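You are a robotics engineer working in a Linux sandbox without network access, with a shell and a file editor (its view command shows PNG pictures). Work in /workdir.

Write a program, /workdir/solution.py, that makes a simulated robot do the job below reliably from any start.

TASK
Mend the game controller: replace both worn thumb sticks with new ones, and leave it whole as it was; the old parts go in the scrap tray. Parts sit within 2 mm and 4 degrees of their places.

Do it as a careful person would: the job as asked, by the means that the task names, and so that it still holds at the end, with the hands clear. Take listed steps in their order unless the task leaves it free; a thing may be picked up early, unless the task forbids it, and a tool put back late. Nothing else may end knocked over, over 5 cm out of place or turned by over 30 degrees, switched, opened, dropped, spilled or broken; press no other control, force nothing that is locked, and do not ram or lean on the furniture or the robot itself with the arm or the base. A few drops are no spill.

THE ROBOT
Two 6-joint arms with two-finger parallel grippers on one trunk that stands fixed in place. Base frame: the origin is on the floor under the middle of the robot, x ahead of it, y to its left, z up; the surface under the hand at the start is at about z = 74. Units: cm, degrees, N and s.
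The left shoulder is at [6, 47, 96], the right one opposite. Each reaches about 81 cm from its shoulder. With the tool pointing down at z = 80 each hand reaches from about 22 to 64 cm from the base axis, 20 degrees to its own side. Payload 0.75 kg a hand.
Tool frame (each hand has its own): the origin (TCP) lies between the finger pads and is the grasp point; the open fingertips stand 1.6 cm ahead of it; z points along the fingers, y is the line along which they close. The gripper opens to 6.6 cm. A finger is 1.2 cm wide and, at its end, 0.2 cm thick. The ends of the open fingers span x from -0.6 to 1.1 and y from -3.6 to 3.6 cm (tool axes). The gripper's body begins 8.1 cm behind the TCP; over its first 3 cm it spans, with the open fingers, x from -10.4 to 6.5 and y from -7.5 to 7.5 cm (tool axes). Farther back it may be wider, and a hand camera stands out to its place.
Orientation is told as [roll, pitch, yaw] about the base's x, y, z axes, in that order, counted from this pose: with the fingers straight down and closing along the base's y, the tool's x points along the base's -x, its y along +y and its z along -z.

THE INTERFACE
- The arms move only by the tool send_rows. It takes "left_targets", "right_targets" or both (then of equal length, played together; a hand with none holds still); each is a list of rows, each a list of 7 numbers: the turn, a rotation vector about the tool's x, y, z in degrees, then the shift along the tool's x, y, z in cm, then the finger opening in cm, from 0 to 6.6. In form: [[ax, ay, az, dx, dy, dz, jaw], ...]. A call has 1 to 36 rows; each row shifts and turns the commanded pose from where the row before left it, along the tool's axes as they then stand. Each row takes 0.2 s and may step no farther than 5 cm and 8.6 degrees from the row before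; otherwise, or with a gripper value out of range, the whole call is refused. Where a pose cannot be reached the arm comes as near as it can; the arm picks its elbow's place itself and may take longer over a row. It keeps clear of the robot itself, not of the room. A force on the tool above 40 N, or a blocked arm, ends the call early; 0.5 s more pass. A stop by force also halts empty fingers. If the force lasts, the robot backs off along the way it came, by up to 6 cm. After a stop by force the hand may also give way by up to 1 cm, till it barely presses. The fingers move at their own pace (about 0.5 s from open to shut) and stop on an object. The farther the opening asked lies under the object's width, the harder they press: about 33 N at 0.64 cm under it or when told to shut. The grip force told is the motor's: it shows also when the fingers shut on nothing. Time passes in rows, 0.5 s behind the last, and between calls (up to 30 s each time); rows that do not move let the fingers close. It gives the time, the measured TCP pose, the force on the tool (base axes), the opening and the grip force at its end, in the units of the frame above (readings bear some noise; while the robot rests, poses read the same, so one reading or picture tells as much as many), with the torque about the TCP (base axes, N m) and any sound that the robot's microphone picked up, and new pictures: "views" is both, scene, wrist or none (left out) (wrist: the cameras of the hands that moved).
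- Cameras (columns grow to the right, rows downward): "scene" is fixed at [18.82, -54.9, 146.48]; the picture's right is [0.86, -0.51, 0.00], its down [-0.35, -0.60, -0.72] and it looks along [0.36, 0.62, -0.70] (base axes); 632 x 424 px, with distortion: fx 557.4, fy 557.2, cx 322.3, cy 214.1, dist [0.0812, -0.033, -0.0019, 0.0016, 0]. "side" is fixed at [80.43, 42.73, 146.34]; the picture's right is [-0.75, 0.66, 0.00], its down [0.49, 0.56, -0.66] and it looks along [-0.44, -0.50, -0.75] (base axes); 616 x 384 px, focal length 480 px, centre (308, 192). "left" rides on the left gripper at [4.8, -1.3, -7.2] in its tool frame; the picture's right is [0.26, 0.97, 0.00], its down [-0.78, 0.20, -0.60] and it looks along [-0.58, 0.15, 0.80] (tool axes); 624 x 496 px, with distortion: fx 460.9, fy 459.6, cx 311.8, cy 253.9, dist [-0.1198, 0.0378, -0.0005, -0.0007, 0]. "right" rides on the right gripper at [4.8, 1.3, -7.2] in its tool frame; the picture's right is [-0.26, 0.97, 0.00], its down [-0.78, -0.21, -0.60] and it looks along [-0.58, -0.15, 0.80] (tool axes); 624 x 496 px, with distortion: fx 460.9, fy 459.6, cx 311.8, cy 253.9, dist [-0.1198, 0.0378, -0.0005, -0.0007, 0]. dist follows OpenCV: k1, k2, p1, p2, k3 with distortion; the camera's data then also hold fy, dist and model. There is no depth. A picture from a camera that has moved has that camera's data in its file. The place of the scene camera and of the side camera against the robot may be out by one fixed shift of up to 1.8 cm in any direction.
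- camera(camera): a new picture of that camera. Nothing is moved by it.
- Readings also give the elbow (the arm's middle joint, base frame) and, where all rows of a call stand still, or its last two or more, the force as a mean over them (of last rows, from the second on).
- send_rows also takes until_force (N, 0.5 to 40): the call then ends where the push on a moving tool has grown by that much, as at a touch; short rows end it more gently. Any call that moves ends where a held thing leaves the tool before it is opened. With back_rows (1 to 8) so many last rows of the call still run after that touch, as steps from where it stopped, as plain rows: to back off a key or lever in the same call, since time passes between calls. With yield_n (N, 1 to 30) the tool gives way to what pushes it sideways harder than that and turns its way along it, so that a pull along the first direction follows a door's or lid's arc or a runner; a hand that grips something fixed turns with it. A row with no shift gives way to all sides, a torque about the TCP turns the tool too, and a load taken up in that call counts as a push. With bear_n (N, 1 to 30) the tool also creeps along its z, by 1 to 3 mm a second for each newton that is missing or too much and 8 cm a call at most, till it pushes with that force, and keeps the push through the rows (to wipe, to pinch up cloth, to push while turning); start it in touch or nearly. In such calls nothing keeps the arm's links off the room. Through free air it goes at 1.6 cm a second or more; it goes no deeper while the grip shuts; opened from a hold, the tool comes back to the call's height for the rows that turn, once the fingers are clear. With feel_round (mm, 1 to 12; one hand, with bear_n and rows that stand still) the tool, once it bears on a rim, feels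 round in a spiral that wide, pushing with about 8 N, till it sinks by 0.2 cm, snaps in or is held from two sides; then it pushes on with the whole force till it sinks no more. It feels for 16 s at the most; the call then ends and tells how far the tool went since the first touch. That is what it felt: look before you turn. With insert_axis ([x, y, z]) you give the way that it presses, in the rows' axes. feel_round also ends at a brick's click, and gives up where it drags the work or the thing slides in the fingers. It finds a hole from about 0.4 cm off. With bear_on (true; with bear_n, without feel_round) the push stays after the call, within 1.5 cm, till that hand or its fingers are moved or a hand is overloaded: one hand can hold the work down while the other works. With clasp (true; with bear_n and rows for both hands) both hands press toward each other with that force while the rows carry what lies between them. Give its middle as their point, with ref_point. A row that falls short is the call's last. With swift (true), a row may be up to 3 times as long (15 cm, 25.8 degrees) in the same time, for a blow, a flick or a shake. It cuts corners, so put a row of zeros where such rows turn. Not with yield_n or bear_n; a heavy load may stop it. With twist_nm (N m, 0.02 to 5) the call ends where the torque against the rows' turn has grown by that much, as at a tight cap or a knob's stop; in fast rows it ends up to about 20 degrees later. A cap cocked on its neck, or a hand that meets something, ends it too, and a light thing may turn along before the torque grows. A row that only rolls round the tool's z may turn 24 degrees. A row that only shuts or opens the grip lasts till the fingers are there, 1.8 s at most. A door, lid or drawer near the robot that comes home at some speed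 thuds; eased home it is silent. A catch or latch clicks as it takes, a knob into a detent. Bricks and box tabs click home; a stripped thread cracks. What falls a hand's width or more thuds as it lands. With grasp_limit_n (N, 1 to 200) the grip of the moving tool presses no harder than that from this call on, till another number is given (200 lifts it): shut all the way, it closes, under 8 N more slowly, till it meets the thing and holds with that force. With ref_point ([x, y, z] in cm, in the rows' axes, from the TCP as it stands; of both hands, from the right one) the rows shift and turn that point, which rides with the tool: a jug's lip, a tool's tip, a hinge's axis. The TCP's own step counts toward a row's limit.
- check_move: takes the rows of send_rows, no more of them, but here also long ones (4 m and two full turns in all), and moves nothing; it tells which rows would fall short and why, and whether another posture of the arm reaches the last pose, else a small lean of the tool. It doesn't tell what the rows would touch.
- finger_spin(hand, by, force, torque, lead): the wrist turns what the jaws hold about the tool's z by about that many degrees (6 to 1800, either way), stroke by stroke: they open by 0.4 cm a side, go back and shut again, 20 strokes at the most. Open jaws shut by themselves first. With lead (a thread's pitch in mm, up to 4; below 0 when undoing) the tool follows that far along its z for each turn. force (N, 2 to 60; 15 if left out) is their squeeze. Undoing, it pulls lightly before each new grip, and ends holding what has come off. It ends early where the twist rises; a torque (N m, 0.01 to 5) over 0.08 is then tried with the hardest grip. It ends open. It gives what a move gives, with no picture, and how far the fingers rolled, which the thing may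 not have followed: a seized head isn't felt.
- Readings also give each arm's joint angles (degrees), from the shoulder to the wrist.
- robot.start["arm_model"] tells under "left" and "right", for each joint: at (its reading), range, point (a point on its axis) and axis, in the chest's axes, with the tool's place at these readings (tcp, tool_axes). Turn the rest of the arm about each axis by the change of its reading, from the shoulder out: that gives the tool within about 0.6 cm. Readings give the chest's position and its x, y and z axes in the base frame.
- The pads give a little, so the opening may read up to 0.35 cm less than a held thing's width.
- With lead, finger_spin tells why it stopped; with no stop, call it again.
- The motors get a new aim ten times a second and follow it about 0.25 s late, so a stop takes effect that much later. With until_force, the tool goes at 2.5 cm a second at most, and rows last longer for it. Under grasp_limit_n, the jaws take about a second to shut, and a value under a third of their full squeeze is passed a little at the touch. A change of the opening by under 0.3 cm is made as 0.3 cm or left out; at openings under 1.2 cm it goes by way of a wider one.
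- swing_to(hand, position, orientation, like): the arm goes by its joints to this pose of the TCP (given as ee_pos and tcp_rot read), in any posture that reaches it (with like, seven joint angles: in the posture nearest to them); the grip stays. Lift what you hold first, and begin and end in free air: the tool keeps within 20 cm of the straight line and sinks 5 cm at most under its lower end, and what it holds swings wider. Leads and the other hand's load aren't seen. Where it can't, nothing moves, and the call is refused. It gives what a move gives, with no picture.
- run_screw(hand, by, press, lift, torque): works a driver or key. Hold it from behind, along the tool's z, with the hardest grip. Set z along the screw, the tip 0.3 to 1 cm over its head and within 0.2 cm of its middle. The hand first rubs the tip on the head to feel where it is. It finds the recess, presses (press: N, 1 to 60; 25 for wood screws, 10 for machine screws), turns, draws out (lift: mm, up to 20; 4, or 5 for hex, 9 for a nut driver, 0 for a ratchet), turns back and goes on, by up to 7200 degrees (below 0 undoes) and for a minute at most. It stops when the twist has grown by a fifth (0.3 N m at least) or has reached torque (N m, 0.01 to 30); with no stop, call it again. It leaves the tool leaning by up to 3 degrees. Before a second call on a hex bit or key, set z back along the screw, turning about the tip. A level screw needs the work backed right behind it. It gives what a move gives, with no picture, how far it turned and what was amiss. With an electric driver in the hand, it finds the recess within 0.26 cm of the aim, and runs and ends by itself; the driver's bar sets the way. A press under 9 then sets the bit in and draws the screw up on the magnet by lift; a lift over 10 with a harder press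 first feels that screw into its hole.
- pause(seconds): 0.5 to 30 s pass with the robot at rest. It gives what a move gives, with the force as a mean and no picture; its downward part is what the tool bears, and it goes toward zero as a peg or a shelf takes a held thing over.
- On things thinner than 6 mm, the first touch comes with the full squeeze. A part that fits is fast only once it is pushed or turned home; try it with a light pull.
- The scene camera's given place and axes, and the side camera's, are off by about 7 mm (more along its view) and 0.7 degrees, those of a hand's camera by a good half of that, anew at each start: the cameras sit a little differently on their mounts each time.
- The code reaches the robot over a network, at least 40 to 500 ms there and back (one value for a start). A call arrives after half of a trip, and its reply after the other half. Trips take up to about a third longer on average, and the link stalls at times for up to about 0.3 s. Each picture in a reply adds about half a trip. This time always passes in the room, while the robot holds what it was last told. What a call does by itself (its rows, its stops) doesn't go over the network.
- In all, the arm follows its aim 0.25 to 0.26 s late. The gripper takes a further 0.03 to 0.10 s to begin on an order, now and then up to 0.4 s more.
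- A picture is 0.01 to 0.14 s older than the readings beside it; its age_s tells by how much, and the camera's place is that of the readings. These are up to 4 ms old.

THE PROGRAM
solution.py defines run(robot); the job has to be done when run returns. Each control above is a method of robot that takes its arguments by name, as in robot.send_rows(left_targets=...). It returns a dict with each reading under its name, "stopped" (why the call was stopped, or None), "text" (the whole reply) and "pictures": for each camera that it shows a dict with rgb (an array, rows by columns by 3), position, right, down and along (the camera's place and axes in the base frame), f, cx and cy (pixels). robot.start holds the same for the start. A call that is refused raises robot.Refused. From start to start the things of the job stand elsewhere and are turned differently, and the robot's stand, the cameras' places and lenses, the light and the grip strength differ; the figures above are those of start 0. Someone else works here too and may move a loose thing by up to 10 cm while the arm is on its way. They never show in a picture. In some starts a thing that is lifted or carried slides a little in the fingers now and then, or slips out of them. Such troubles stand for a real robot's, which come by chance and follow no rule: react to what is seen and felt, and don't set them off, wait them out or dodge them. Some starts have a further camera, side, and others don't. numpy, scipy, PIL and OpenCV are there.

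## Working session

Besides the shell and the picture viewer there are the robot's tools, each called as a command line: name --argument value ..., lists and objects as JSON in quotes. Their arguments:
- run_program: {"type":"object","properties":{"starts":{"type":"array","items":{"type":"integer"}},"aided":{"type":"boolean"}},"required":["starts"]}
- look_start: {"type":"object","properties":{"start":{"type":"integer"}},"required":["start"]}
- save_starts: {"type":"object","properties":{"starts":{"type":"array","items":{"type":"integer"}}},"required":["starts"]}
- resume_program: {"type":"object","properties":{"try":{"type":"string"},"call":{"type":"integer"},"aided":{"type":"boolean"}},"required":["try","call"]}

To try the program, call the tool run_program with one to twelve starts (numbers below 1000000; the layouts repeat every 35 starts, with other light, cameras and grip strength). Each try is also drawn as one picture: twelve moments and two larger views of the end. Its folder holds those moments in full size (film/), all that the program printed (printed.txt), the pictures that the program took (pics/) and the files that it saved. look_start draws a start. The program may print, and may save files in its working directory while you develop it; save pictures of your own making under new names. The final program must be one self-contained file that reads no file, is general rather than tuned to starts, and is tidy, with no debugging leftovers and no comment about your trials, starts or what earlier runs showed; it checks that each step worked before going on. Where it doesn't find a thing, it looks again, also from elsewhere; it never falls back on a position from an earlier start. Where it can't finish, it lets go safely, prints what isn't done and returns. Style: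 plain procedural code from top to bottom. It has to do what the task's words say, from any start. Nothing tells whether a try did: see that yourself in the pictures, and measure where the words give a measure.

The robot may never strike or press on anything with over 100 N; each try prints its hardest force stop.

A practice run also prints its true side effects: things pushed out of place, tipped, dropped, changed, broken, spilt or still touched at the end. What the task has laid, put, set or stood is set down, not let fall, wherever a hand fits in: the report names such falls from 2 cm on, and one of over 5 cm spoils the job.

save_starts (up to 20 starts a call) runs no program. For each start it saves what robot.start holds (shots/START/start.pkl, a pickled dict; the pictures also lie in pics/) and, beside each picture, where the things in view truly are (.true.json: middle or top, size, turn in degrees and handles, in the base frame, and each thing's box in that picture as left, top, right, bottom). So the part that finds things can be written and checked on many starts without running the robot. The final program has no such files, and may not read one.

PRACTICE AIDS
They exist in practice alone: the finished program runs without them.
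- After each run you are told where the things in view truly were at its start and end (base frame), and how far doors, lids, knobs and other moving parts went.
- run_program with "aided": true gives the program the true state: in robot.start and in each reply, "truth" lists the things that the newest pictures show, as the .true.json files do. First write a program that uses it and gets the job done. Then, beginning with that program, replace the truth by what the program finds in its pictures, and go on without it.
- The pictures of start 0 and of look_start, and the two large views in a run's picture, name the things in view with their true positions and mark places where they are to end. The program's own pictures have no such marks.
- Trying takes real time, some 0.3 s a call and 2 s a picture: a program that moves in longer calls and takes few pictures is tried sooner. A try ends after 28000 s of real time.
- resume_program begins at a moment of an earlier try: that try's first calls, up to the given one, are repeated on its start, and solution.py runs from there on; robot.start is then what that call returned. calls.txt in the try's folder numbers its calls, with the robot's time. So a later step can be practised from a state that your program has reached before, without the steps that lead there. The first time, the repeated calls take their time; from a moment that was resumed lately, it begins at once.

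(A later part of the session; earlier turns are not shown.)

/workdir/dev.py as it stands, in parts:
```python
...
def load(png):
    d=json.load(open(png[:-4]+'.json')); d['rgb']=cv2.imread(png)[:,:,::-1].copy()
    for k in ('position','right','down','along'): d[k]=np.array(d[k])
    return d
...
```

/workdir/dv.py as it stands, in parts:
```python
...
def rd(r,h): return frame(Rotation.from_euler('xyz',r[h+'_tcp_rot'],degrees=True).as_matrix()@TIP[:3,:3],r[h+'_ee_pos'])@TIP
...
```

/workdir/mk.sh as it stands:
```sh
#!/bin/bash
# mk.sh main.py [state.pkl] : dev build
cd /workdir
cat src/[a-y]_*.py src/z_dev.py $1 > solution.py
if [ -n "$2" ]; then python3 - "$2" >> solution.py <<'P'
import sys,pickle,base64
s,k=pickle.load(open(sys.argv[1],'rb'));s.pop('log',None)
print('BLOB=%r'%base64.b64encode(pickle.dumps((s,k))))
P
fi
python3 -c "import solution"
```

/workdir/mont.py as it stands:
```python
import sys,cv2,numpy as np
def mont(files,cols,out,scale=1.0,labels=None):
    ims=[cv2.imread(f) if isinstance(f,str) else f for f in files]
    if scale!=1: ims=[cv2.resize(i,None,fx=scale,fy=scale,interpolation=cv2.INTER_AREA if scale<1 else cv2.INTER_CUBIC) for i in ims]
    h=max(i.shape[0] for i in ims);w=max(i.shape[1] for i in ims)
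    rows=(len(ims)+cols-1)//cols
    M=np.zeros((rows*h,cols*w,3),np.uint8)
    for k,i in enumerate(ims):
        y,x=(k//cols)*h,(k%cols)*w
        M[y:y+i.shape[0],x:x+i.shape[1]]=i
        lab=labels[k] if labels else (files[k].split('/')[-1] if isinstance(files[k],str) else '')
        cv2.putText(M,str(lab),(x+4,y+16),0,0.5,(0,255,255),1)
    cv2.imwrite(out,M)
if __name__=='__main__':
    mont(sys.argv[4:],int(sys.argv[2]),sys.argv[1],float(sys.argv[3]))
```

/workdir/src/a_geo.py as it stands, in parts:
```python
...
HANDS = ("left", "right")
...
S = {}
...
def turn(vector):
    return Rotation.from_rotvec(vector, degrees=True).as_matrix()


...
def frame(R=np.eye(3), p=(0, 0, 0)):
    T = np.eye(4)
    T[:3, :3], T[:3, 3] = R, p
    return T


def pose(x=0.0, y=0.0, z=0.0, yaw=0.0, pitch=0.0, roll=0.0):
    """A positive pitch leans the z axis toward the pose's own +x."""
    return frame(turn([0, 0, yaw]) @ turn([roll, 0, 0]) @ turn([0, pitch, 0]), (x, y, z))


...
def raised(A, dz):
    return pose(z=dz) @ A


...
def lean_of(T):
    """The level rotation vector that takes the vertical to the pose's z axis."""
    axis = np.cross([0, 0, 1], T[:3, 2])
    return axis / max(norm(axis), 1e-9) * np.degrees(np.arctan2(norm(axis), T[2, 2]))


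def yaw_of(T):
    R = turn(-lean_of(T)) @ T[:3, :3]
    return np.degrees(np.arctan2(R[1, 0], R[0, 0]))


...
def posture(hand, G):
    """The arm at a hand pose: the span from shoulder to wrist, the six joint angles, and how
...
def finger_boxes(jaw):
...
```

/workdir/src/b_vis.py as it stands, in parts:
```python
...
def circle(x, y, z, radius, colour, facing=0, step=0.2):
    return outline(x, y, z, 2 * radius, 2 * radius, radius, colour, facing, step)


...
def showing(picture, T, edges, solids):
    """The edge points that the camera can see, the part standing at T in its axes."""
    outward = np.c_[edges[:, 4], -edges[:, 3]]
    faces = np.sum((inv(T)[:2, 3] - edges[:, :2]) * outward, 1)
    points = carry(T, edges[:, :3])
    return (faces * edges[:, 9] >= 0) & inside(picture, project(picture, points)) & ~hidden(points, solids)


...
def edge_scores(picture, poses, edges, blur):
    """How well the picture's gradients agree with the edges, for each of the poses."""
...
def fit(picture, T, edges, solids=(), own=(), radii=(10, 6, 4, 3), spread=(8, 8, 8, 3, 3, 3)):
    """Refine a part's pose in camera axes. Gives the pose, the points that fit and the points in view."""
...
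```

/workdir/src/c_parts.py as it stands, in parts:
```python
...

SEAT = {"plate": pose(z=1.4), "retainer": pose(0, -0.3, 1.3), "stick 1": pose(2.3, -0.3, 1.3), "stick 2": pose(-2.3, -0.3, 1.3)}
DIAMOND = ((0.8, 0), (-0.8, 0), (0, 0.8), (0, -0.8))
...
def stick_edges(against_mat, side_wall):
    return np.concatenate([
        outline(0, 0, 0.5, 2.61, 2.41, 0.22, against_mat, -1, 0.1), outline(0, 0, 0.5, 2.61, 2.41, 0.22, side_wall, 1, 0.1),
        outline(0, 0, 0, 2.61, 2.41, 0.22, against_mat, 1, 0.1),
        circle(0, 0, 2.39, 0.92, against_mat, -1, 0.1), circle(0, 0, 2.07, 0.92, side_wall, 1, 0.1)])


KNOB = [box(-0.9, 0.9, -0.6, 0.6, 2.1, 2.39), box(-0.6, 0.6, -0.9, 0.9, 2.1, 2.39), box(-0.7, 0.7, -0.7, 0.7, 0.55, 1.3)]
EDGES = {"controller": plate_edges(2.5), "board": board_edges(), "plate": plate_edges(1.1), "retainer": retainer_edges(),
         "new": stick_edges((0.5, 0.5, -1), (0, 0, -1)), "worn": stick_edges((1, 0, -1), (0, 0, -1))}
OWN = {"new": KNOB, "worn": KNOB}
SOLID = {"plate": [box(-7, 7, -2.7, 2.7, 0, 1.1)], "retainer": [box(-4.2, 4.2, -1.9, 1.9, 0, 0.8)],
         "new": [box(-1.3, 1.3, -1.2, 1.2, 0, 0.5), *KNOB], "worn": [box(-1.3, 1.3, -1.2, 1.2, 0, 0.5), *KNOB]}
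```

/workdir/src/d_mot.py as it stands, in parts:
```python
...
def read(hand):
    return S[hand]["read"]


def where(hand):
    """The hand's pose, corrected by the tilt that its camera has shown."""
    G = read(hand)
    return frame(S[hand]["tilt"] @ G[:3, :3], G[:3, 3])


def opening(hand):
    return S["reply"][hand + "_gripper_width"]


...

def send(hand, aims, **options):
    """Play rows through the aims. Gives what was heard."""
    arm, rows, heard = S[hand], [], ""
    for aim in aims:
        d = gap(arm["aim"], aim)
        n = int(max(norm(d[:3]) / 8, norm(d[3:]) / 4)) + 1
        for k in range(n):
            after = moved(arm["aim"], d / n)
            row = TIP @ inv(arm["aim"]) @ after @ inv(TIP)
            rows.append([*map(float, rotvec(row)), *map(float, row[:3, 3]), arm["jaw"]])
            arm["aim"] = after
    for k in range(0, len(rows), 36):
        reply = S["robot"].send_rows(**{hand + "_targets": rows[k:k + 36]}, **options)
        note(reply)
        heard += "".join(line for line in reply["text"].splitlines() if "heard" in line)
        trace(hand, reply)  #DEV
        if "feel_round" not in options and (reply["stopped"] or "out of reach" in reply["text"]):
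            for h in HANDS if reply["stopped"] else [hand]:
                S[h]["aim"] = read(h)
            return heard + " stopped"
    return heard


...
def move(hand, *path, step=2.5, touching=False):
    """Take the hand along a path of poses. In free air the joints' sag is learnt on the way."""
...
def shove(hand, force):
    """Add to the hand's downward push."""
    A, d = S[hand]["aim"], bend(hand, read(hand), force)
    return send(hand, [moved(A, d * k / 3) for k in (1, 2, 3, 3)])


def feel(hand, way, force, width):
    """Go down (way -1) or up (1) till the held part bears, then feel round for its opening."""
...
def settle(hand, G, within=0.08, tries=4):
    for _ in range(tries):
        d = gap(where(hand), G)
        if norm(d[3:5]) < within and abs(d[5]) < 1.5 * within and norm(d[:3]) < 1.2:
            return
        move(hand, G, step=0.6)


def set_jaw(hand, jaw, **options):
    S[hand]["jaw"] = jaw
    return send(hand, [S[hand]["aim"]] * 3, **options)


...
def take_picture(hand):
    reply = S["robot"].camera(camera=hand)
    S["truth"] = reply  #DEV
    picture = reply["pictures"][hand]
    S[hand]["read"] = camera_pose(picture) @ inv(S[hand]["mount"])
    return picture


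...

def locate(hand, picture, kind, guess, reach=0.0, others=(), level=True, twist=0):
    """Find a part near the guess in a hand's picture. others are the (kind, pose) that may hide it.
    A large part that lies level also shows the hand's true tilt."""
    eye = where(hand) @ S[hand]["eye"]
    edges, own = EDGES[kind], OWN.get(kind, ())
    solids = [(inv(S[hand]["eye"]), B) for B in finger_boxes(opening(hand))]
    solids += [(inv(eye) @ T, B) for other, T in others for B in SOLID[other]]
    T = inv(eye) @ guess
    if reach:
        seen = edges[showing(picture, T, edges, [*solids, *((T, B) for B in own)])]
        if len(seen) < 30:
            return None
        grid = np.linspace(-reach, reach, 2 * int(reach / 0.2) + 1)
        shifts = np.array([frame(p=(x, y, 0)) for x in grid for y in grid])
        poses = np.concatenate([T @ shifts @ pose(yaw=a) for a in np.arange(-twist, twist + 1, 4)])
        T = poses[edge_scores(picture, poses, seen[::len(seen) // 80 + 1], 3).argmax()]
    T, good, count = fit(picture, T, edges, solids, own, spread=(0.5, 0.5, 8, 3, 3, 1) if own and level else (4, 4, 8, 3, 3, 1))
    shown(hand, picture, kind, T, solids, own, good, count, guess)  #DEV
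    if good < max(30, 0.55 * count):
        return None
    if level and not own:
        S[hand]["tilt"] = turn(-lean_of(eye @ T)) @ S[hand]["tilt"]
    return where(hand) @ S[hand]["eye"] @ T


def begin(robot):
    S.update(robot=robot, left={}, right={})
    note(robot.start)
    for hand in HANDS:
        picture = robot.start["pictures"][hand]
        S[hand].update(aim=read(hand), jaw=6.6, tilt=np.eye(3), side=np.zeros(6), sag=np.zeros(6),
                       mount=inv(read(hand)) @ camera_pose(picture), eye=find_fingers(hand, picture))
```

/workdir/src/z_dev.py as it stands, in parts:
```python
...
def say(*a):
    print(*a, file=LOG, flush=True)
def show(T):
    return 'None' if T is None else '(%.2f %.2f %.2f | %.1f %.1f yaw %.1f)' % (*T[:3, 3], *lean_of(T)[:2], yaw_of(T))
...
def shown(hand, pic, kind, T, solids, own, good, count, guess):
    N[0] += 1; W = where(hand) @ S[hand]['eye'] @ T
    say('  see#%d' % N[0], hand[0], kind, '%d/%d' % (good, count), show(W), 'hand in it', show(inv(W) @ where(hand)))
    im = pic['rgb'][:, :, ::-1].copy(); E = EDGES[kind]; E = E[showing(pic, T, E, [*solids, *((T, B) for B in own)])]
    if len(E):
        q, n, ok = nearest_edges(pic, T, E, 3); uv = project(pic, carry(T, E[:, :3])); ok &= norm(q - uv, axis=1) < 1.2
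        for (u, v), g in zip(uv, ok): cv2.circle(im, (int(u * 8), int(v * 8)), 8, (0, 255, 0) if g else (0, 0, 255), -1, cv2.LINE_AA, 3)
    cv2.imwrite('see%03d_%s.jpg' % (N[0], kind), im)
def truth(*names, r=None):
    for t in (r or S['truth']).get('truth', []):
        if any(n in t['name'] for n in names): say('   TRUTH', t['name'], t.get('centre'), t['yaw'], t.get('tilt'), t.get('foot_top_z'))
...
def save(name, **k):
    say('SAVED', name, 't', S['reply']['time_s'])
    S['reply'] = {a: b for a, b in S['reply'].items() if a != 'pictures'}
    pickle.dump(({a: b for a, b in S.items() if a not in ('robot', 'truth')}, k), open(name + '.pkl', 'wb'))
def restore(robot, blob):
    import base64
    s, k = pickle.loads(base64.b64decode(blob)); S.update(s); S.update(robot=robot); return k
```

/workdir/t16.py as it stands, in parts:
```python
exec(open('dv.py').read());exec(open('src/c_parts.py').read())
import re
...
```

```bash
cd /workdir && python3 - <<'E'
s=open('src/c_parts.py').read()
s=s.replace('''SEAT = {"plate": pose(z=1.4), "retainer": pose(0, -0.3, 1.3), "stick 1": pose(2.3, -0.3, 1.3), "stick 2": pose(-2.3, -0.3, 1.3)}''',
'''SEAT = {"plate": pose(z=1.4), "retainer": pose(0, -0.3, 1.33),
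        "stick 1": pose(2.3, -0.3, 1.42), "stick 2": pose(-2.3, -0.3, 1.42)}''')
s=s.replace('''KNOB = [''','''def cap_edges(colour):
    return np.concatenate([circle(x, -0.3, z, 0.92, colour, facing, 0.1)
                           for x in (-2.3, 2.3) for z, facing in ((3.79, -1), (3.47, 1))])


KNOB = [''')
s=s.replace('''"worn": stick_edges((1, 0, -1), (0, 0, -1))}''','''"worn": stick_edges((1, 0, -1), (0, 0, -1)),
         "caps on plate": cap_edges((-1.5, 0, 1.5)), "caps on retainer": cap_edges((1, 0, -1))}''')
open('src/c_parts.py','w').write(s)
s=open('src/d_mot.py').read()
a=s.index('def locate(');b=s.index('def begin(')
s=s[:a]+'''def locate(hand, picture, kind, guess, reach=0.0, twist=0, others=(), held=False):
    """Find a part within reach and twist of the guess. others are the (kind, pose) that may hide it.
    A large part that lies level also shows the hand's true tilt."""
    eye = where(hand) @ S[hand]["eye"]
    edges, own = EDGES[kind], OWN.get(kind, ())
    solids = [(inv(S[hand]["eye"]), B) for B in finger_boxes(opening(hand))]
    solids += [(inv(eye) @ T, B) for other, T in others for B in SOLID[other]]
    T = inv(eye) @ guess
    if reach:
        seen = edges[showing(picture, T, edges, [*solids, *((T, B) for B in own)])]
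        if len(seen) < 30:
            return None
        grid = np.linspace(-reach, reach, 2 * int(reach / 0.2) + 1)
        shifts = np.array([frame(p=(x, y, 0)) for x in grid for y in grid])
        poses = np.concatenate([T @ shifts @ pose(yaw=a) for a in np.arange(-twist, twist + 1, 4)])
        T = poses[edge_scores(picture, poses, seen[::len(seen) // 80 + 1], 3).argmax()]
    large = kind in ("controller", "plate", "board")
    spread = (0.1, 0.1, 2, 1, 1, 0.03) if "caps" in kind else (4, 4, 8, 3, 3, 1) if held or large else (0.5, 0.5, 8, 3, 3, 1)
    T, good, count = fit(picture, T, edges, solids, own, spread=spread)
    shown(hand, picture, kind, T, solids, own, good, count, guess)  #DEV
    if good < max(30, 0.55 * count):
        return None
    if large and not held and good > 140 and norm(lean_of(eye @ T)) < 8:
        S[hand]["tilt"] = turn(-lean_of(eye @ T)) @ S[hand]["tilt"]
    return where(hand) @ S[hand]["eye"] @ T


def look(hand, kind, guess, reach=0.4, twist=0, picture=None, **options):
    """Find a part near the guess, searching wider if need be. Gives None if it is not there."""
    picture = picture or take_picture(hand)
    T = locate(hand, picture, kind, guess, reach, twist, **options)
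    return locate(hand, picture, kind, guess, reach + 1.4, twist + 8, **options) if T is None else T


'''+s[b:]
s=s.replace('''def send(hand, aims, **options):''','''def send(hand, aims, **options):''')
open('src/d_mot.py','w').write(s)
s=open('src/z_dev.py').read()
s=s.replace("def truth(*names, r=None):\n    for t in (r or S['truth']).get('truth', []):","def truth(*names, r=None):\n    for t in (r or S.get('truth', {})).get('truth', []):")
open('src/z_dev.py','w').write(s)
E
cat > e8.py <<'E'
GRIP = {"plate": (0.5, 5.32, 6.6), "retainer": (0.35, 3.61, 4.7), "new": (0.85, 1.69, 3.2), "worn": (0.85, 1.69, 3.2)}
def first(*a): return next(x for x in a if x is not None)
def in_hand(h, kind, held, picture=None):
    T = look(h, kind, where(h) @ held, 0, picture=picture, held=True)
    return held if T is None else inv(where(h)) @ T
def grasp(h, kind, T, others=lambda T: (), model=None, seat=np.eye(4)):
    z, width, jaw = GRIP[kind]; grip = seat @ pose(0, 0, z, 180, 20); model = model or kind
    set_jaw(h, jaw); A = where(h); move(h, raised(A, max(0, 80.5 - A[2, 3])), raised(T @ grip, 5))
    T = first(look(h, model, T, 1.6, 4, others=others(T)), T)
    move(h, raised(T @ grip, 2.2), step=1); T = first(look(h, model, T, others=others(T)), T)
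    move(h, raised(T @ grip, 0.15), step=0.4); settle(h, T @ grip, 0.14, 3)
    set_jaw(h, 0); T = first(look(h, model, T, others=others(T)), T)
    say('   GRASPED', kind, opening(h), show(inv(T @ seat) @ where(h)))
    return T, inv(where(h)) @ T @ seat
def thread_up(h, kind, held, W):
    seat = SEAT[kind]; gate, room = {"plate": (0.95, 0.13), "retainer": (1.3, 0.05)}[kind]
    goal = 0.3
    for k in range(30):
        heard = move(h, raised(W @ seat, goal) @ inv(held), step=0.15, touching=True)
        p = take_picture(h); held = in_hand(h, kind, held, p)
        V = look(h, 'caps on ' + kind, W, 0.2, picture=p); W = first(V, W)
        E = inv(W @ seat) @ where(h) @ held; say('   UP goal %.2f' % goal, show(E), V is None); truth('retain', 'worn')
        z = E[2, 3]; centred = abs(E[:2, 3]).max() + 2.3 * abs(E[1, 0]) < room
        if z > gate + 0.12: break
        if z < 0.1: goal += 0.3
        elif goal > gate or z > gate - 0.3 and not centred: goal = 0.35
        else: goal = gate + 0.3 if z > gate - 0.45 and centred else min(z + 0.3, gate - 0.2)
    move(h, raised(where(h), 3.1 - z), step=0.2, touching=True); take_picture(h); truth('retain', 'worn')
    return held, W
def park(h, kind, held, spot):
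    G = spot @ inv(held); A = where(h); move(h, raised(A, max(0, 79.3 - A[2, 3])), raised(G, 79.3 - G[2, 3]))
    move(h, raised(G, 0.8))
    for dz in (-0.3, -0.8, -1.3):
        move(h, raised(G, dz), step=0.3, touching=True)
        if where(h)[2, 3] > G[2, 3] + dz + 0.25: break
    move(h, where(h), touching=True); T = where(h) @ held
    set_jaw(h, GRIP[kind][2]); move(h, raised(where(h), 4), step=1); return first(look(h, kind, T), T)
def press_in(h, kind, held, W, seat, start):
    move(h, raised(where(h), max(0, 79.6 - where(h)[2, 3])), raised(W @ seat, max(3.3, start + 1)) @ inv(held))
    for dz in (start + 0.6, start):
        p = take_picture(h); held = in_hand(h, kind, held, p)
        if kind == 'new': W = first(look(h, 'board', W, picture=p, others=[(kind, where(h) @ held)]), W)
        move(h, raised(W @ seat, dz) @ inv(held), step=0.3); say('   OFF', show(inv(W @ seat) @ where(h) @ held))
    for k in range(3):
        heard = feel(h, -1, 10, 3); held = in_hand(h, kind, held); E = inv(W @ seat) @ where(h) @ held; say('   FELT', show(E)); truth('face', 'retain', 'new', 'game')
        if E[2, 3] < 0.5 or 'snap' in heard: break
    for k in range(6):
        if 'snap' in heard: break
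        heard = shove(h, 4); say('   PUSH', show(inv(W @ seat) @ where(h) @ held))
    held = in_hand(h, kind, held); say('   HOME', show(inv(W @ seat) @ where(h) @ held)); truth('face', 'retain', 'new', 'game')
    shove(h, -4 * k - 4); set_jaw(h, GRIP[kind][2]); move(h, raised(where(h), 4.5), step=0.7)
    return W
def run(robot):
    k = restore(robot, BLOB); h, g = HANDS; W, held = k['W'], k['held']
    held, W = thread_up(h, 'plate', held, W)
    PP = park(h, 'plate', held, pose(31, 27, W[2, 3], yaw_of(W)))
    knobs = lambda R: [('worn', R @ inv(SEAT['retainer']) @ SEAT[s]) for s in ('stick 1', 'stick 2')]
    R, held = grasp(h, 'retainer', W @ SEAT['retainer'], knobs); W = R @ inv(SEAT['retainer'])
    save('s_ret', W=W, held=held, PP=PP)
    held, W = thread_up(h, 'retainer', held, W)
    PR = park(h, 'retainer', held, pose(39, 27, W[2, 3], yaw_of(W)))
    for s, spot in zip(('stick 2', 'stick 1'), (pose(45, 30, W[2, 3], yaw_of(W)), pose(45, 24, W[2, 3], yaw_of(W)))):
        W, held = grasp(h, 'worn', W, lambda W: [('worn', W @ SEAT[q]) for q in ('stick 1', 'stick 2')], 'board', SEAT[s])
        G = where(h)
        for dz in np.arange(1, 12) * 0.3:
            if 'pop' in move(h, raised(G, dz), step=0.15, touching=True): break
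        park(h, 'worn', held, spot)
    news = [pose(48.6, 10.4, 74.7, -102), pose(51.2, 18.1, 74.7, -68)]
    for T, s in zip(news, ('stick 1', 'stick 2')):
        T, held = grasp(h, 'new', T); move(h, raised(where(h), 3), step=1)
        W = press_in(h, 'new', held, W, SEAT[s], 0.5)
    move(h, W @ pose(0, 0, 5.5, 180, 20)); W = first(look(h, 'board', W, others=[('new', W @ SEAT[q]) for q in ('stick 1', 'stick 2')]), W)
    save('s_sticks', W=W, PP=PP, PR=PR)
    T, held = grasp(h, 'retainer', PR); move(h, raised(where(h), 3), step=1); W = press_in(h, 'retainer', held, W, SEAT['retainer'], 2.7)
    move(h, W @ pose(0, 0, 5.5, 180, 20)); R = look(h, 'retainer', W @ SEAT['retainer'], others=[('new', W @ SEAT[q]) for q in ('stick 1', 'stick 2')]); W = R @ inv(SEAT['retainer'])
    save('s_retained', W=W, PP=PP)
    T, held = grasp(h, 'plate', PP); move(h, raised(where(h), 3), step=1); W = press_in(h, 'plate', held, W, SEAT['plate'], 2.7)
    look(h, 'controller', W); truth('face', 'retain', 'new', 'game')
E
./mk.sh e8.py runs/016_start1/s_plate.pkl
```

```text
(no output)
```

resume_program --try "016_start1" --call 25 --aided true

```text
start 1: the program ran to its end; ended at 490 s after 314 calls; force stops 0; side effects: gc body is still touched; picture: runs/017_start1/film.png
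truly, at the start (base frame, cm): game controller middle [37.7, 6.8, 75.1], turned -104.0 degrees; new thumb stick middle [48.6, 10.4, 75.3], turned 78.0 degrees; new thumb stick middle [51.2, 18.1, 75.3], turned -68.0 degrees; stick retainer middle [39.8, 6.3, 75.7], turned -104.0 degrees; controller faceplate middle [40.1, 6.2, 76.1], turned -104.0 degrees; worn thumb stick middle [40.3, 8.5, 76.6], turned -104.0 degrees; worn thumb stick middle [39.2, 4.1, 76.6], turned -104.0 degrees; scrap top [48.8, -12.0, 74.4], turned -90.0 degrees; scrap tray middle [48.8, -12.0, 75.4], turned -90.0 degrees; cloth tray middle [41.8, -35.0, 75.1], turned -90.0 degrees; flat battery middle [41.8, 51.0, 75.4], turned -90.0 degrees; phone frame middle [32.6, 51.0, 75.4], turned -90.0 degrees; large parts rest middle [41.8, 51.0, 74.9], turned -90.0 degrees; phone back shell middle [51.0, 51.0, 75.5], turned -90.0 degrees; controller leaflet middle [70.4, 8.6, 87.3], turned -87.0 degrees
truly, at the end (base frame, cm): game controller middle [37.7, 6.9, 75.1], turned -105.0 degrees; new thumb stick middle [39.1, 4.1, 76.6], turned 75.0 degrees; new thumb stick middle [44.4, 19.1, 75.3], turned -57.0 degrees; stick retainer middle [39.7, 6.4, 75.7], turned -106.0 degrees; controller faceplate middle [40.0, 6.2, 76.9], turned -106.0 degrees; worn thumb stick middle [41.0, 12.8, 76.6], turned 76.0 degrees; worn thumb stick middle [45.2, 25.8, 75.1], turned 76.0 degrees; scrap top [48.8, -12.0, 74.4], turned -90.0 degrees; scrap tray middle [48.8, -12.0, 75.4], turned -90.0 degrees; controller leaflet middle [70.4, 8.6, 87.3], turned -87.0 degrees; cloth tray middle [41.8, -35.0, 75.1], turned -90.0 degrees; flat battery middle [41.8, 51.0, 75.4], turned -90.0 degrees; large parts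 rest middle [41.8, 51.0, 74.9], turned -90.0 degrees; phone frame middle [32.6, 51.0, 75.4], turned -90.0 degrees; phone back shell middle [51.0, 51.0, 75.5], turned -90.0 degrees
```

```bash
cd /workdir && grep "UP\|GRASPED\|OFF\|FELT\|PUSH\|HOME\|heard\|SAVED\|stopped\|went" runs/017_start1/log.txt | sed 's/ lag \[[^]]*\]//' | cut -c1-220; cat runs/017_start1/printed.txt | tail
```

```text
   UP goal 0.30 (-0.01 -0.01 0.04 | -0.2 0.1 yaw 0.0) False
  t=34.3 l (40.89 6.77 76.99 | -19.3 3.7 yaw 80.2) F [1.2, -1.4, -4.9] jaw 5.32 heard: pop
   UP goal 0.60 (-0.25 0.03 0.33 | -0.4 0.2 yaw -0.0) True
   UP goal 0.63 (-0.22 0.17 0.49 | -0.3 0.1 yaw 0.6) True
   UP goal 0.75 (-0.21 0.14 0.57 | -0.1 0.3 yaw 0.2) True
   UP goal 0.75 (-0.20 0.13 0.62 | -0.2 0.3 yaw 0.2) True
   UP goal 0.75 (-0.18 0.16 0.67 | -0.1 0.3 yaw 0.2) True
   UP goal 0.35 (-0.19 0.21 0.36 | -0.1 0.2 yaw 0.6) False
   UP goal 0.66 (-0.17 0.20 0.53 | -0.1 0.1 yaw 0.6) False
   UP goal 0.75 (-0.18 0.11 0.55 | -0.2 0.1 yaw 0.5) True
   UP goal 0.75 (-0.15 -0.00 0.63 | -0.4 0.1 yaw 0.3) True
   UP goal 0.75 (-0.11 0.13 0.79 | -0.4 0.1 yaw 0.2) True
   UP goal 0.35 (-0.06 0.29 0.38 | -0.1 0.0 yaw 0.2) False
   UP goal 0.68 (-0.02 0.33 0.67 | 0.0 -0.1 yaw 0.2) True
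   UP goal 0.35 (0.08 0.35 0.66 | 0.3 -0.3 yaw 0.2) True
   UP goal 0.35 (0.04 0.28 0.53 | 0.4 -0.4 yaw 0.3) True
   UP goal 0.75 (-0.15 0.05 0.63 | 0.2 0.1 yaw -0.0) True
  t=61.9 l (40.96 6.36 77.65 | -19.6 3.6 yaw 80.2) F [-0.3, 1.3, -3.4] jaw 5.32 heard: pop, pop
   UP goal 0.75 (0.04 0.22 1.06 | -0.1 -0.1 yaw 0.2) True
  t=64.2 l (40.93 6.30 76.92 | -19.6 3.5 yaw 80.2) F [1.1, 0.9, 2.5] jaw 5.32 heard: snap, snap
   UP goal 0.35 (0.14 0.20 0.32 | -0.1 -0.0 yaw 0.3) True
   UP goal 0.62 (0.18 0.27 0.61 | 0.1 -0.2 yaw 0.2) True
   UP goal 0.75 (0.05 0.10 0.67 | 0.0 0.1 yaw -0.2) True
   UP goal 1.25 (-0.05 -0.11 1.01 | -0.6 0.4 yaw -0.6) True
   UP goal 0.35 (0.12 0.16 0.37 | 0.0 0.1 yaw 0.1) True
   UP goal 0.67 (0.09 0.22 0.67 | 0.3 -0.1 yaw 0.0) True
   UP goal 0.35 (0.08 0.15 0.30 | 0.2 -0.0 yaw 0.1) True
   UP goal 0.60 (-0.10 0.11 0.47 | -0.2 0.2 yaw -0.1) True
   UP goal 0.75 (-0.08 0.18 0.57 | -0.2 0.1 yaw 0.4) True
   UP goal 0.75 (0.04 0.27 0.82 | 0.3 -0.2 yaw 0.0) True
   UP goal 0.35 (0.11 0.12 0.28 | 0.0 0.0 yaw -0.1) True
   UP goal 0.58 (0.09 0.14 0.60 | 0.1 -0.0 yaw -0.3) True
   UP goal 0.75 (0.02 0.02 0.58 | -0.3 0.2 yaw -0.2) True
   GRASPED retainer 3.61 (-0.18 0.00 0.49 | 0.4 -19.9 yaw -179.7)
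SAVED s_ret t 116.1
   UP goal 0.30 (-0.02 -0.03 -0.03 | -1.1 0.2 yaw -0.4) False
   UP goal 0.60 (-0.03 0.01 -0.03 | -0.3 0.6 yaw -0.2) False
   UP goal 0.90 (-0.03 0.01 -0.03 | -0.2 0.9 yaw -0.5) False
  t=125.6 l (40.40 6.47 78.01 | -20.2 3.6 yaw 78.8) F [4.2, -4.3, -4.3] jaw 3.61 heard: pop
   UP goal 1.20 (0.12 0.01 1.26 | 1.2 0.4 yaw -0.1) True
   UP goal 0.35 (0.18 0.29 0.74 | -0.2 -0.1 yaw -0.5) False
   UP goal 1.04 (0.09 0.23 1.18 | 0.9 -0.6 yaw -0.0) True
   UP goal 0.35 (0.08 0.10 0.40 | -0.1 0.2 yaw -0.3) False
   UP goal 0.70 (0.12 0.18 0.80 | 0.7 -0.3 yaw 0.1) False
   UP goal 1.10 (0.05 0.12 1.13 | 0.8 -0.4 yaw -0.3) True
   UP goal 0.35 (0.06 0.21 0.67 | -0.3 0.1 yaw -0.1) False
   UP goal 0.97 (0.12 0.31 1.03 | 0.3 -0.4 yaw 0.2) False
   UP goal 0.35 (0.15 0.26 0.72 | 0.1 -0.3 yaw -0.2) False
   UP goal 1.02 (0.14 0.28 1.17 | 0.7 -0.2 yaw -0.5) True
   UP goal 0.35 (0.16 0.18 0.62 | 0.7 -0.2 yaw 0.3) False
   UP goal 0.92 (-0.02 0.27 1.07 | -0.3 -0.1 yaw -0.2) True
   UP goal 0.35 (0.08 0.40 0.82 | 1.0 -0.5 yaw 0.2) False
   UP goal 1.10 (0.12 0.27 1.27 | 0.4 -0.5 yaw -0.1) True
   UP goal 0.35 (-0.01 0.30 0.74 | 0.1 -0.3 yaw 0.0) False
   UP goal 1.04 (-0.04 0.24 1.18 | 0.8 0.2 yaw 0.2) False
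   UP goal 0.35 (0.10 0.05 0.40 | 0.2 0.3 yaw -0.4) False
   UP goal 0.70 (0.16 0.12 0.82 | 0.5 -0.4 yaw -0.1) False
   UP goal 1.10 (-0.04 0.22 1.23 | 0.4 -0.1 yaw 0.0) False
   UP goal 0.35 (0.00 0.01 0.28 | -0.6 0.1 yaw -0.2) False
   UP goal 0.58 (0.03 0.19 0.71 | 0.8 -0.4 yaw -0.1) False
   UP goal 1.01 (0.05 0.19 1.07 | 0.6 -0.3 yaw -0.2) False
   UP goal 0.35 (0.14 0.31 0.76 | 0.2 -0.2 yaw -0.1) False
   UP goal 1.06 (-0.02 0.19 1.08 | 0.8 -0.2 yaw -0.1) False
   UP goal 0.35 (0.15 0.15 0.54 | 0.1 -0.0 yaw -0.2) False
   UP goal 0.84 (0.09 0.06 0.86 | 0.7 -0.3 yaw -0.1) False
   UP goal 1.10 (-0.01 0.12 1.10 | 0.1 -0.4 yaw -0.0) False
  t=187.1 l (39.23 26.92 79.75 | -21.1 3.5 yaw 78.9) F [5.0, -2.6, -2.8] jaw 3.61 heard: pop, pop
   GRASPED worn 0.0 (0.03 0.00 0.90 | -0.6 -20.1 yaw 180.0)
   GRASPED worn 2.22 (-0.07 -0.07 0.87 | 0.0 -19.4 yaw -179.7)
   GRASPED new 1.65 (0.07 -0.01 0.69 | -0.8 -19.9 yaw -179.9)
   OFF (0.09 0.06 1.27 | 0.2 -0.2 yaw 0.2)
   OFF (-0.01 -0.13 0.49 | -0.1 0.1 yaw 0.1)
  t=303.1 l (39.72 3.92 76.89 | -20.4 4.7 yaw 78.6) F [3.0, -2.5, 1.1] jaw 1.65 the left tool went since the first touch: [0.1, -0.03, -0.3] heard: snap stopped in row 4 (left hand): it sank and bears again, or is held f
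   FELT (-0.01 0.26 -0.17 | 0.5 -2.0 yaw 0.1)
   HOME (-0.01 0.26 -0.17 | 0.5 -2.0 yaw 0.1)
   GRASPED new 0.0 (0.06 0.36 0.90 | 0.0 -19.9 yaw 179.4)
   OFF (0.02 -0.07 1.01 | 0.0 0.5 yaw 0.1)
   OFF (0.04 0.13 0.66 | 0.3 -0.4 yaw -0.0)
  t=349.6 l (42.37 7.58 76.27 | -24.1 3.7 yaw 77.1) F [0.8, -2.9, 7.5] jaw 0.0 the left tool went since the first touch: [0.18, -0.1, -0.01]
   FELT (0.32 1.04 -0.82 | 1.7 -1.8 yaw -0.9)
   PUSH (0.35 0.85 -0.85 | 1.7 -1.9 yaw -0.4)
   PUSH (0.35 0.85 -0.86 | 1.8 -1.9 yaw -0.4)
   PUSH (0.33 0.84 -0.87 | 1.9 -1.7 yaw -0.3)
   PUSH (0.33 0.84 -0.88 | 1.8 -1.7 yaw -0.4)
   PUSH (0.33 0.83 -0.90 | 1.9 -1.5 yaw -0.3)
   PUSH (0.33 0.83 -0.92 | 1.9 -1.5 yaw -0.4)
   HOME (0.28 1.06 -0.87 | 1.9 -1.5 yaw -0.4)
SAVED s_sticks t 366.0
   GRASPED retainer 3.61 (0.18 0.01 0.28 | 0.2 -20.3 yaw 179.8)
   OFF (-0.18 -0.20 2.87 | -0.8 0.7 yaw 0.6)
   OFF (0.10 -0.08 2.50 | 0.1 -0.0 yaw 0.1)
  t=394.8 l (40.37 6.20 76.33 | -23.9 5.4 yaw 78.6) F [1.1, -1.4, 1.5] jaw 3.61 the left tool went since the first touch: [-0.22, 0.41, -1.89] heard: snap stopped in row 4 (left hand): it sank and bears again, or is held
   FELT (-0.28 0.20 -0.02 | -0.3 0.5 yaw -0.6)
   HOME (-0.28 0.20 -0.03 | -0.4 0.6 yaw -0.6)
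SAVED s_retained t 401.6
   GRASPED plate 5.32 (0.09 0.01 0.47 | -0.1 -20.4 yaw 179.8)
   OFF (-0.05 0.03 3.37 | -0.1 0.3 yaw 0.4)
   OFF (0.02 -0.17 2.23 | -0.6 0.2 yaw 0.2)
  t=440.1 l (40.57 6.32 77.46 | -24.2 5.9 yaw 77.8) F [-7.3, 2.3, 12.1] jaw 5.32 the left tool went since the first touch: [-0.01, 0.66, -0.71]
   FELT (-0.40 0.07 0.89 | 0.0 8.4 yaw -0.9)
  t=457.3 l (40.72 6.26 77.43 | -23.8 5.3 yaw 78.1) F [6.6, -7.8, 7.3] jaw 5.32 the left tool went since the first touch: [0.13, -0.08, -0.03]
   FELT (-0.34 0.21 0.88 | 0.3 8.3 yaw -0.4)
  t=474.6 l (40.73 6.27 77.35 | -23.5 6.0 yaw 78.2) F [2.8, -3.0, 9.8] jaw 5.32 the left tool went since the first touch: [0.03, 0.02, -0.06]
   FELT (-0.35 0.19 0.86 | -0.5 8.2 yaw -0.6)
   PUSH (-0.33 0.01 0.82 | -0.2 8.1 yaw -0.5)
   PUSH (-0.32 0.00 0.82 | -0.2 8.0 yaw -0.4)
   PUSH (-0.32 -0.00 0.81 | -0.2 8.1 yaw -0.5)
   PUSH (-0.32 -0.00 0.80 | -0.2 8.1 yaw -0.5)
   PUSH (-0.33 0.01 0.79 | -0.3 8.2 yaw -0.4)
   PUSH (-0.30 -0.02 0.77 | -0.3 8.4 yaw -0.4)
   HOME (-0.36 0.19 0.83 | -0.4 8.1 yaw -0.4)
```

```bash
cd /workdir && grep "see#" runs/017_start1/log.txt | grep caps | sed -n 1,9p | cut -c1-130; cd runs/017_start1; ls | grep caps | sed -n '2p;4p;10p;62p;66p;70p' | while read f; do echo "$f"; done > /tmp/l; python3 - <<'E'
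import cv2,numpy as np
ims=[cv2.imread(f.strip())[0:420,200:520] for f in open('/tmp/l')];print(open('/tmp/l').read())
cv2.imwrite('/workdir/v/a.png',np.vstack([np.hstack(ims[:3]),np.hstack(ims[3:6])]))
E
```

```text
  see#2 l caps on plate 73/112 (41.01 6.43 74.77 | 0.0 0.0 yaw -100.7) hand in it (-0.10 -0.01 1.95 | 0.2 -19.8 yaw -179.1)
  see#4 l caps on plate 48/101 (41.00 6.40 74.73 | 0.0 -0.0 yaw -100.8) hand in it (-0.37 0.05 2.28 | 0.0 -19.7 yaw -179.1)
  see#5 l caps on plate 47/101 (41.15 6.36 74.76 | 0.0 0.0 yaw -104.4) hand in it (-0.37 -0.13 2.25 | 1.3 -19.6 yaw -175.4)
  see#7 l caps on plate 54/106 (40.96 6.40 74.74 | 0.0 -0.0 yaw -100.8) hand in it (-0.34 0.22 2.43 | 0.4 -19.8 yaw -178.4)
  see#8 l caps on plate 57/107 (41.18 6.35 74.80 | 0.0 0.0 yaw -105.9) hand in it (-0.35 -0.04 2.37 | 2.2 -19.6 yaw -173.3)
  see#10 l caps on plate 51/107 (40.99 6.40 74.74 | 0.0 -0.0 yaw -100.8) hand in it (-0.33 0.17 2.51 | 0.4 -19.6 yaw -178.8)
  see#11 l caps on plate 55/107 (41.19 6.36 74.82 | 0.0 0.0 yaw -105.3) hand in it (-0.33 -0.06 2.43 | 1.9 -19.5 yaw -174.3)
  see#13 l caps on plate 50/108 (40.99 6.40 74.73 | 0.0 -0.0 yaw -100.8) hand in it (-0.31 0.16 2.57 | 0.3 -19.6 yaw -178.8)
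  see#14 l caps on plate 57/109 (41.19 6.37 74.82 | 0.0 0.0 yaw -105.2) hand in it (-0.31 -0.06 2.48 | 1.8 -19.5 yaw -174.5)
see004_caps on plate.jpg
see007_caps on plate.jpg
see016_caps on plate.jpg
see101_caps on retainer.jpg
see108_caps on retainer.jpg
see115_caps on retainer.jpg
```

View /workdir/v/a.png

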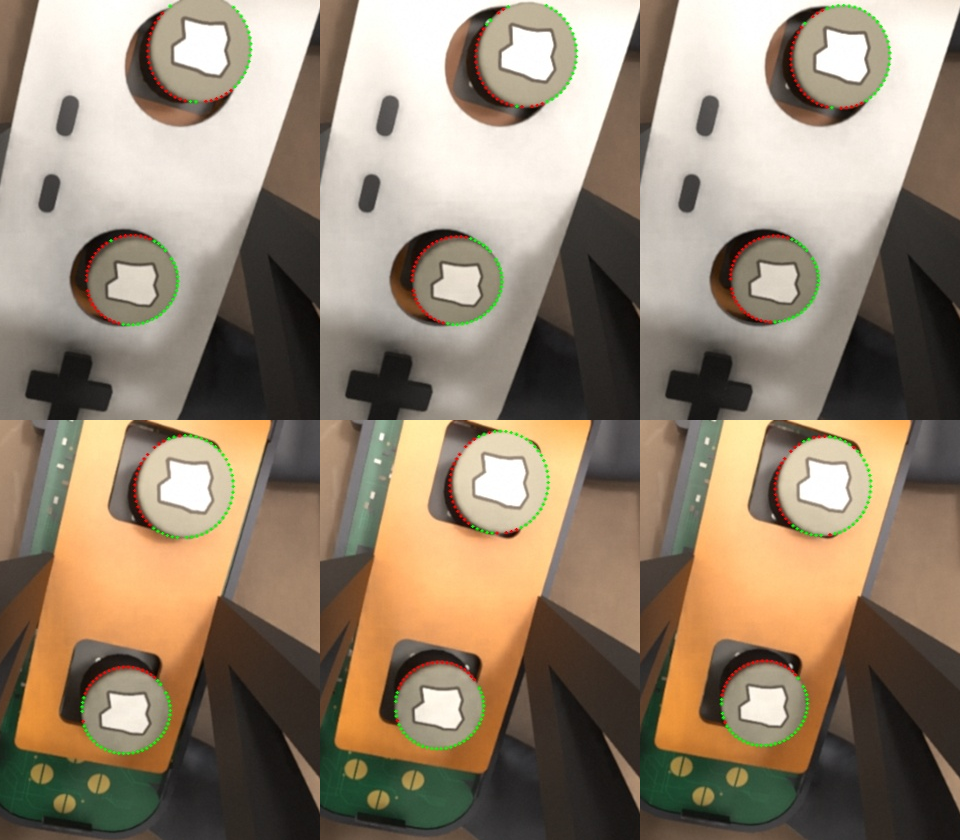

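```bash
cd /workdir && awk '/t=(57|59|61|64|66)\./,/UP/' runs/017_start1/log.txt | grep -v "see#" | cut -c1-150 | head -20; grep -A4 "UP goal 0.75 (0.04 0.22\|UP goal 0.35 (0.14 0.20\|UP goal 0.75 (-0.15 0.05" runs/017_start1/log.txt | grep "TRUTH\|UP"; grep -B8 -A3 "t=187.1" runs/017_start1/log.txt | cut -c1-150;  grep -B1 "pop" runs/017_start1/log.txt | cut -c1-150 | tail -4
```

```text
  t=61.9 l (40.96 6.36 77.65 | -19.6 3.6 yaw 80.2) F [-0.3, 1.3, -3.4] jaw 5.32 lag [ 0.25 -0.66  1.11] heard: pop, pop
      miss [-0.02 -0.08  0.29] sag [-0.02 -0.42  0.06 -0.55 -0.22  0.14]
   UP goal 0.75 (0.04 0.22 1.06 | -0.1 -0.1 yaw 0.2) True
  t=64.2 l (40.93 6.30 76.92 | -19.6 3.5 yaw 80.2) F [1.1, 0.9, 2.5] jaw 5.32 lag [-0.38  0.04 -0.45] heard: snap, snap
      miss [-0.06 -0.15 -0.04] sag [-0.02 -0.42  0.06 -0.55 -0.22  0.14]
   UP goal 0.35 (0.14 0.20 0.32 | -0.1 -0.0 yaw 0.3) True
  t=66.0 l (40.95 6.26 77.22 | -19.8 3.3 yaw 80.2) F [6.5, -6.2, -3.8] jaw 5.32 lag [ 0.03 -0.19  0.98]
      miss [-0.03 -0.19 -0.02] sag [-0.02 -0.42  0.06 -0.55 -0.22  0.14]
   UP goal 0.62 (0.18 0.27 0.61 | 0.1 -0.2 yaw 0.2) True
   UP goal 0.75 (-0.15 0.05 0.63 | 0.2 0.1 yaw -0.0) True
   TRUTH stick retainer [39.9, 6.2, 75.8] -106.0 1 [75.3, 76.3]
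   TRUTH worn thumb stick [40.5, 8.4, 76.6] -106.0 1 [75.4, 77.9]
   TRUTH worn thumb stick [39.3, 4.0, 76.6] -106.0 1 [75.3, 77.9]
   UP goal 0.75 (0.04 0.22 1.06 | -0.1 -0.1 yaw 0.2) True
   TRUTH stick retainer [39.9, 6.2, 75.8] -106.0 1 [75.3, 76.3]
   TRUTH worn thumb stick [40.5, 8.4, 76.7] -105.0 0 [75.4, 77.9]
   TRUTH worn thumb stick [39.3, 4.0, 76.6] -105.0 0 [75.4, 77.9]
   UP goal 0.35 (0.14 0.20 0.32 | -0.1 -0.0 yaw 0.3) True
   TRUTH stick retainer [40.0, 6.1, 75.8] -106.0 1 [75.3, 76.3]
   TRUTH worn thumb stick [40.7, 8.2, 76.7] -106.0 1 [75.4, 78.0]
   TRUTH worn thumb stick [39.4, 3.8, 76.7] -106.0 1 [75.4, 77.9]
   TRUTH stick retainer [39.9, 6.1, 76.9] -106.0 1 [76.4, 77.4]
   TRUTH worn thumb stick [40.4, 8.3, 76.7] -106.0 1 [75.4, 78.0]
   TRUTH worn thumb stick [39.1, 3.9, 76.7] -106.0 1 [75.4, 78.0]
  t=184.0 l (40.33 6.52 78.72 | -19.7 5.6 yaw 78.4) F [4.2, -5.6, -12.2] jaw 3.61 lag [ 0.69 -0.47  2.45]
      miss [-0.38  0.09 -1.01] sag [-0.25 -0.84  0.66 -0.67 -0.59  0.44]
   TRUTH stick retainer [39.8, 6.2, 77.9] -107.0 3 [77.2, 78.6]
   TRUTH worn thumb stick [40.4, 8.3, 77.6] -106.0 6 [76.1, 79.0]
   TRUTH worn thumb stick [39.1, 3.9, 77.3] -106.0 6 [75.9, 78.7]
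  t=187.1 l (39.23 26.92 79.75 | -21.1 3.5 yaw 78.9) F [5.0, -2.6, -2.8] jaw 3.61 lag [-0.33  0.13  0.31] heard: pop, pop
      miss [ 0.19 -0.26  0.45] sag [-0.3  -0.57  0.53  0.3  -0.22 -0.07]
  t=188.4 l (39.00 27.05 76.04 | -20.0 4.4 yaw 78.7) F [-4.9, 1.5, 1.6] jaw 3.61 lag [-0.15 -0.09 -0.15]
      miss [-0.03 -0.12 -0.06] sag [-0.22 -0.62  0.54  0.34 -0.17 -0.07]
  t=125.6 l (40.40 6.47 78.01 | -20.2 3.6 yaw 78.8) F [4.2, -4.3, -4.3] jaw 3.61 lag [ 0.12 -0.09  1.04] heard: pop
--
   TRUTH worn thumb stick [39.1, 3.9, 77.3] -106.0 6 [75.9, 78.7]
  t=187.1 l (39.23 26.92 79.75 | -21.1 3.5 yaw 78.9) F [5.0, -2.6, -2.8] jaw 3.61 lag [-0.33  0.13  0.31] heard: pop, pop
```

```bash
cd /workdir && cat e4.py | head -30; cat > t12.py <<'E'
from dv import *
s,k=pickle.load(open(sys.argv[1],'rb'))
def Q(G): return posture('left',G)[1]
L=s['log'];a0=Q(L[0]['aim'])
import itertools
for j,grp in itertools.groupby(L,lambda l:l.get('j','')):
    grp=list(grp)
    if j=='' :continue
    A=np.array([Q(l['aim'])-a0 for l in grp]);q=np.array([Q(rd(l['r'],'left'))-a0 for l in grp]);jj=int(np.ptp(A,axis=0).argmax())
    print(j,'aim',' '.join('%5.2f'%v for v in A[:,jj]));print(j,'  q',' '.join('%5.2f'%v for v in q[:,jj]));print(j,' q4',' '.join('%5.2f'%v for v in q[:,4]))
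E
python3 t12.py runs/013_start1/state.pkl | cut -c1-260
```

```text
def about(G, p, a, d): return frame(turn(a * d), p - turn(a * d) @ p) @ G
def run(robot):
    k = restore(robot, BLOB); h = 'left'; W = k['W']
    move(h, W @ pose(0, 0, 5, 180, 20)); S['log'] = []
    A = S[h]['aim']; span, w, q, tw = posture(h, A); wc = carry(A, (0.36, 0, 21.55)); side = tw[:3, 1]
    out = np.cross(side, [0, 0, 1]); el = SHOULDER[h] + 30.6 * (np.cos(np.radians(q[1])) * out - [0, 0, np.sin(np.radians(q[1]))])
    fore = (wc - el) / norm(wc - el); pit = turn(fore * w[0]) @ side
    for name, p, a, st, n in (('base', SHOULDER[h], np.array([0, 0, 1.]), 0.15, 5), ('sh', SHOULDER[h], side, 0.3, 6), ('el', el, side, 0.25, 5), ('roll', wc, fore, 0.25, 4), ('pitch', wc, pit, 0.25, 5)):
        d = 0
        for s in [-1] * n + [1] * (2 * n) + [-1] * (n + 2):
            d += s * st; send(h, [about(A, p, a, d)] * 2); S['log'][-1]['j'] = name
        for _ in range(2): send(h, [about(A, p, a, d)] * 2); S['log'][-1]['j'] = name
        A = S[h]['aim']
    save('state')
base aim  0.00 -0.15 -0.30 -0.45 -0.60 -0.45 -0.30 -0.15 -0.00  0.15  0.30  0.45  0.60  0.75  0.90  0.75  0.60  0.45  0.30  0.15 -0.00 -0.15 -0.15 -0.15
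base   q  0.11  0.11  0.06 -0.16 -0.35 -0.35 -0.34 -0.34 -0.19 -0.05  0.10  0.24  0.41  0.59  0.77  0.77  0.77  0.77  0.75  0.56  0.27  0.06  0.06  0.05
base  q4  0.03  0.38  0.35  0.34  0.13  0.20  0.28  0.11  0.23  0.26  0.24  0.28  0.23  0.26  0.26  0.27  0.28  0.31  0.29  0.26  0.20  0.22  0.23  0.23
sh aim -0.30 -0.60 -0.90 -1.20 -1.50 -1.80 -1.50 -1.20 -0.90 -0.60 -0.30  0.00  0.30  0.60  0.90  1.20  1.50  1.80  1.50  1.20  0.90  0.60  0.30  0.00 -0.30 -0.60 -0.60 -0.60
sh   q  0.87  0.84  0.32  0.22 -0.01 -0.38 -0.45 -0.46 -0.45 -0.44 -0.46  0.06  0.09  0.46  0.87  1.02  1.24  1.30  1.32  1.35  1.36  1.32  1.37  1.32  1.06  0.68  0.64  0.63
sh  q4  0.13  0.17 -0.15  0.31  0.37  0.39  0.17 -0.39  0.02 -0.03 -0.07  0.23  0.01  0.15  0.14 -0.01  0.17 -0.23  0.05  0.09  0.26  0.44  0.38  0.50  0.13  0.15  0.06  0.08
el aim -0.25 -0.49 -0.74 -0.99 -1.23 -0.99 -0.74 -0.49 -0.25  0.00  0.25  0.49  0.74  0.99  1.23  0.99  0.74  0.49  0.25  0.00 -0.25 -0.49 -0.49 -0.49
el   q -0.49 -0.83 -0.86 -1.16 -1.39 -1.37 -1.44 -1.26 -0.98 -0.41 -0.32 -0.17 -0.03  0.51  0.65  0.58  0.54  0.37 -0.01 -0.05 -0.56 -0.59 -0.59 -0.54
el  q4  0.26  0.58  0.34  0.55  0.54  0.10  0.12  0.11  0.13 -0.12  0.22  0.00 -0.03 -0.09 -0.12  0.28  0.43  0.35  0.38  0.40  0.42  0.33  0.34  0.24
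roll aim -0.24 -0.49 -0.73 -0.98 -0.73 -0.49 -0.24  0.00  0.25  0.50  0.74  0.99  0.74  0.50  0.25  0.00 -0.24 -0.49 -0.49 -0.49
roll   q  0.44 -0.16 -0.14 -0.12 -0.10 -0.08  0.33  0.34  0.64  0.67  1.10  1.11  1.11  1.12  1.11  0.46  0.46  0.21  0.24  0.26
roll  q4  0.25  0.13  0.17  0.21  0.24  0.12  0.20  0.23  0.08  0.01  0.02 -0.06 -0.06 -0.04 -0.06 -0.11 -0.11  0.37  0.27  0.24
pitch aim -0.26 -0.51 -0.77 -1.02 -1.27 -1.02 -0.77 -0.51 -0.26 -0.01  0.25  0.50  0.75  1.01  1.26  1.01  0.75  0.50  0.25 -0.01 -0.26 -0.51 -0.51 -0.51
pitch   q  0.25 -0.47 -0.45 -0.55 -1.11 -1.00 -0.90 -0.87 -0.38 -0.03  0.18  0.38  0.57  0.84  0.93  0.91  0.80  0.81  0.97 -0.10 -0.01 -0.15 -0.13 -0.13
pitch  q4  0.25 -0.47 -0.45 -0.55 -1.11 -1.00 -0.90 -0.87 -0.38 -0.03  0.18  0.38  0.57  0.84  0.93  0.91  0.80  0.81  0.97 -0.10 -0.01 -0.15 -0.13 -0.13
```

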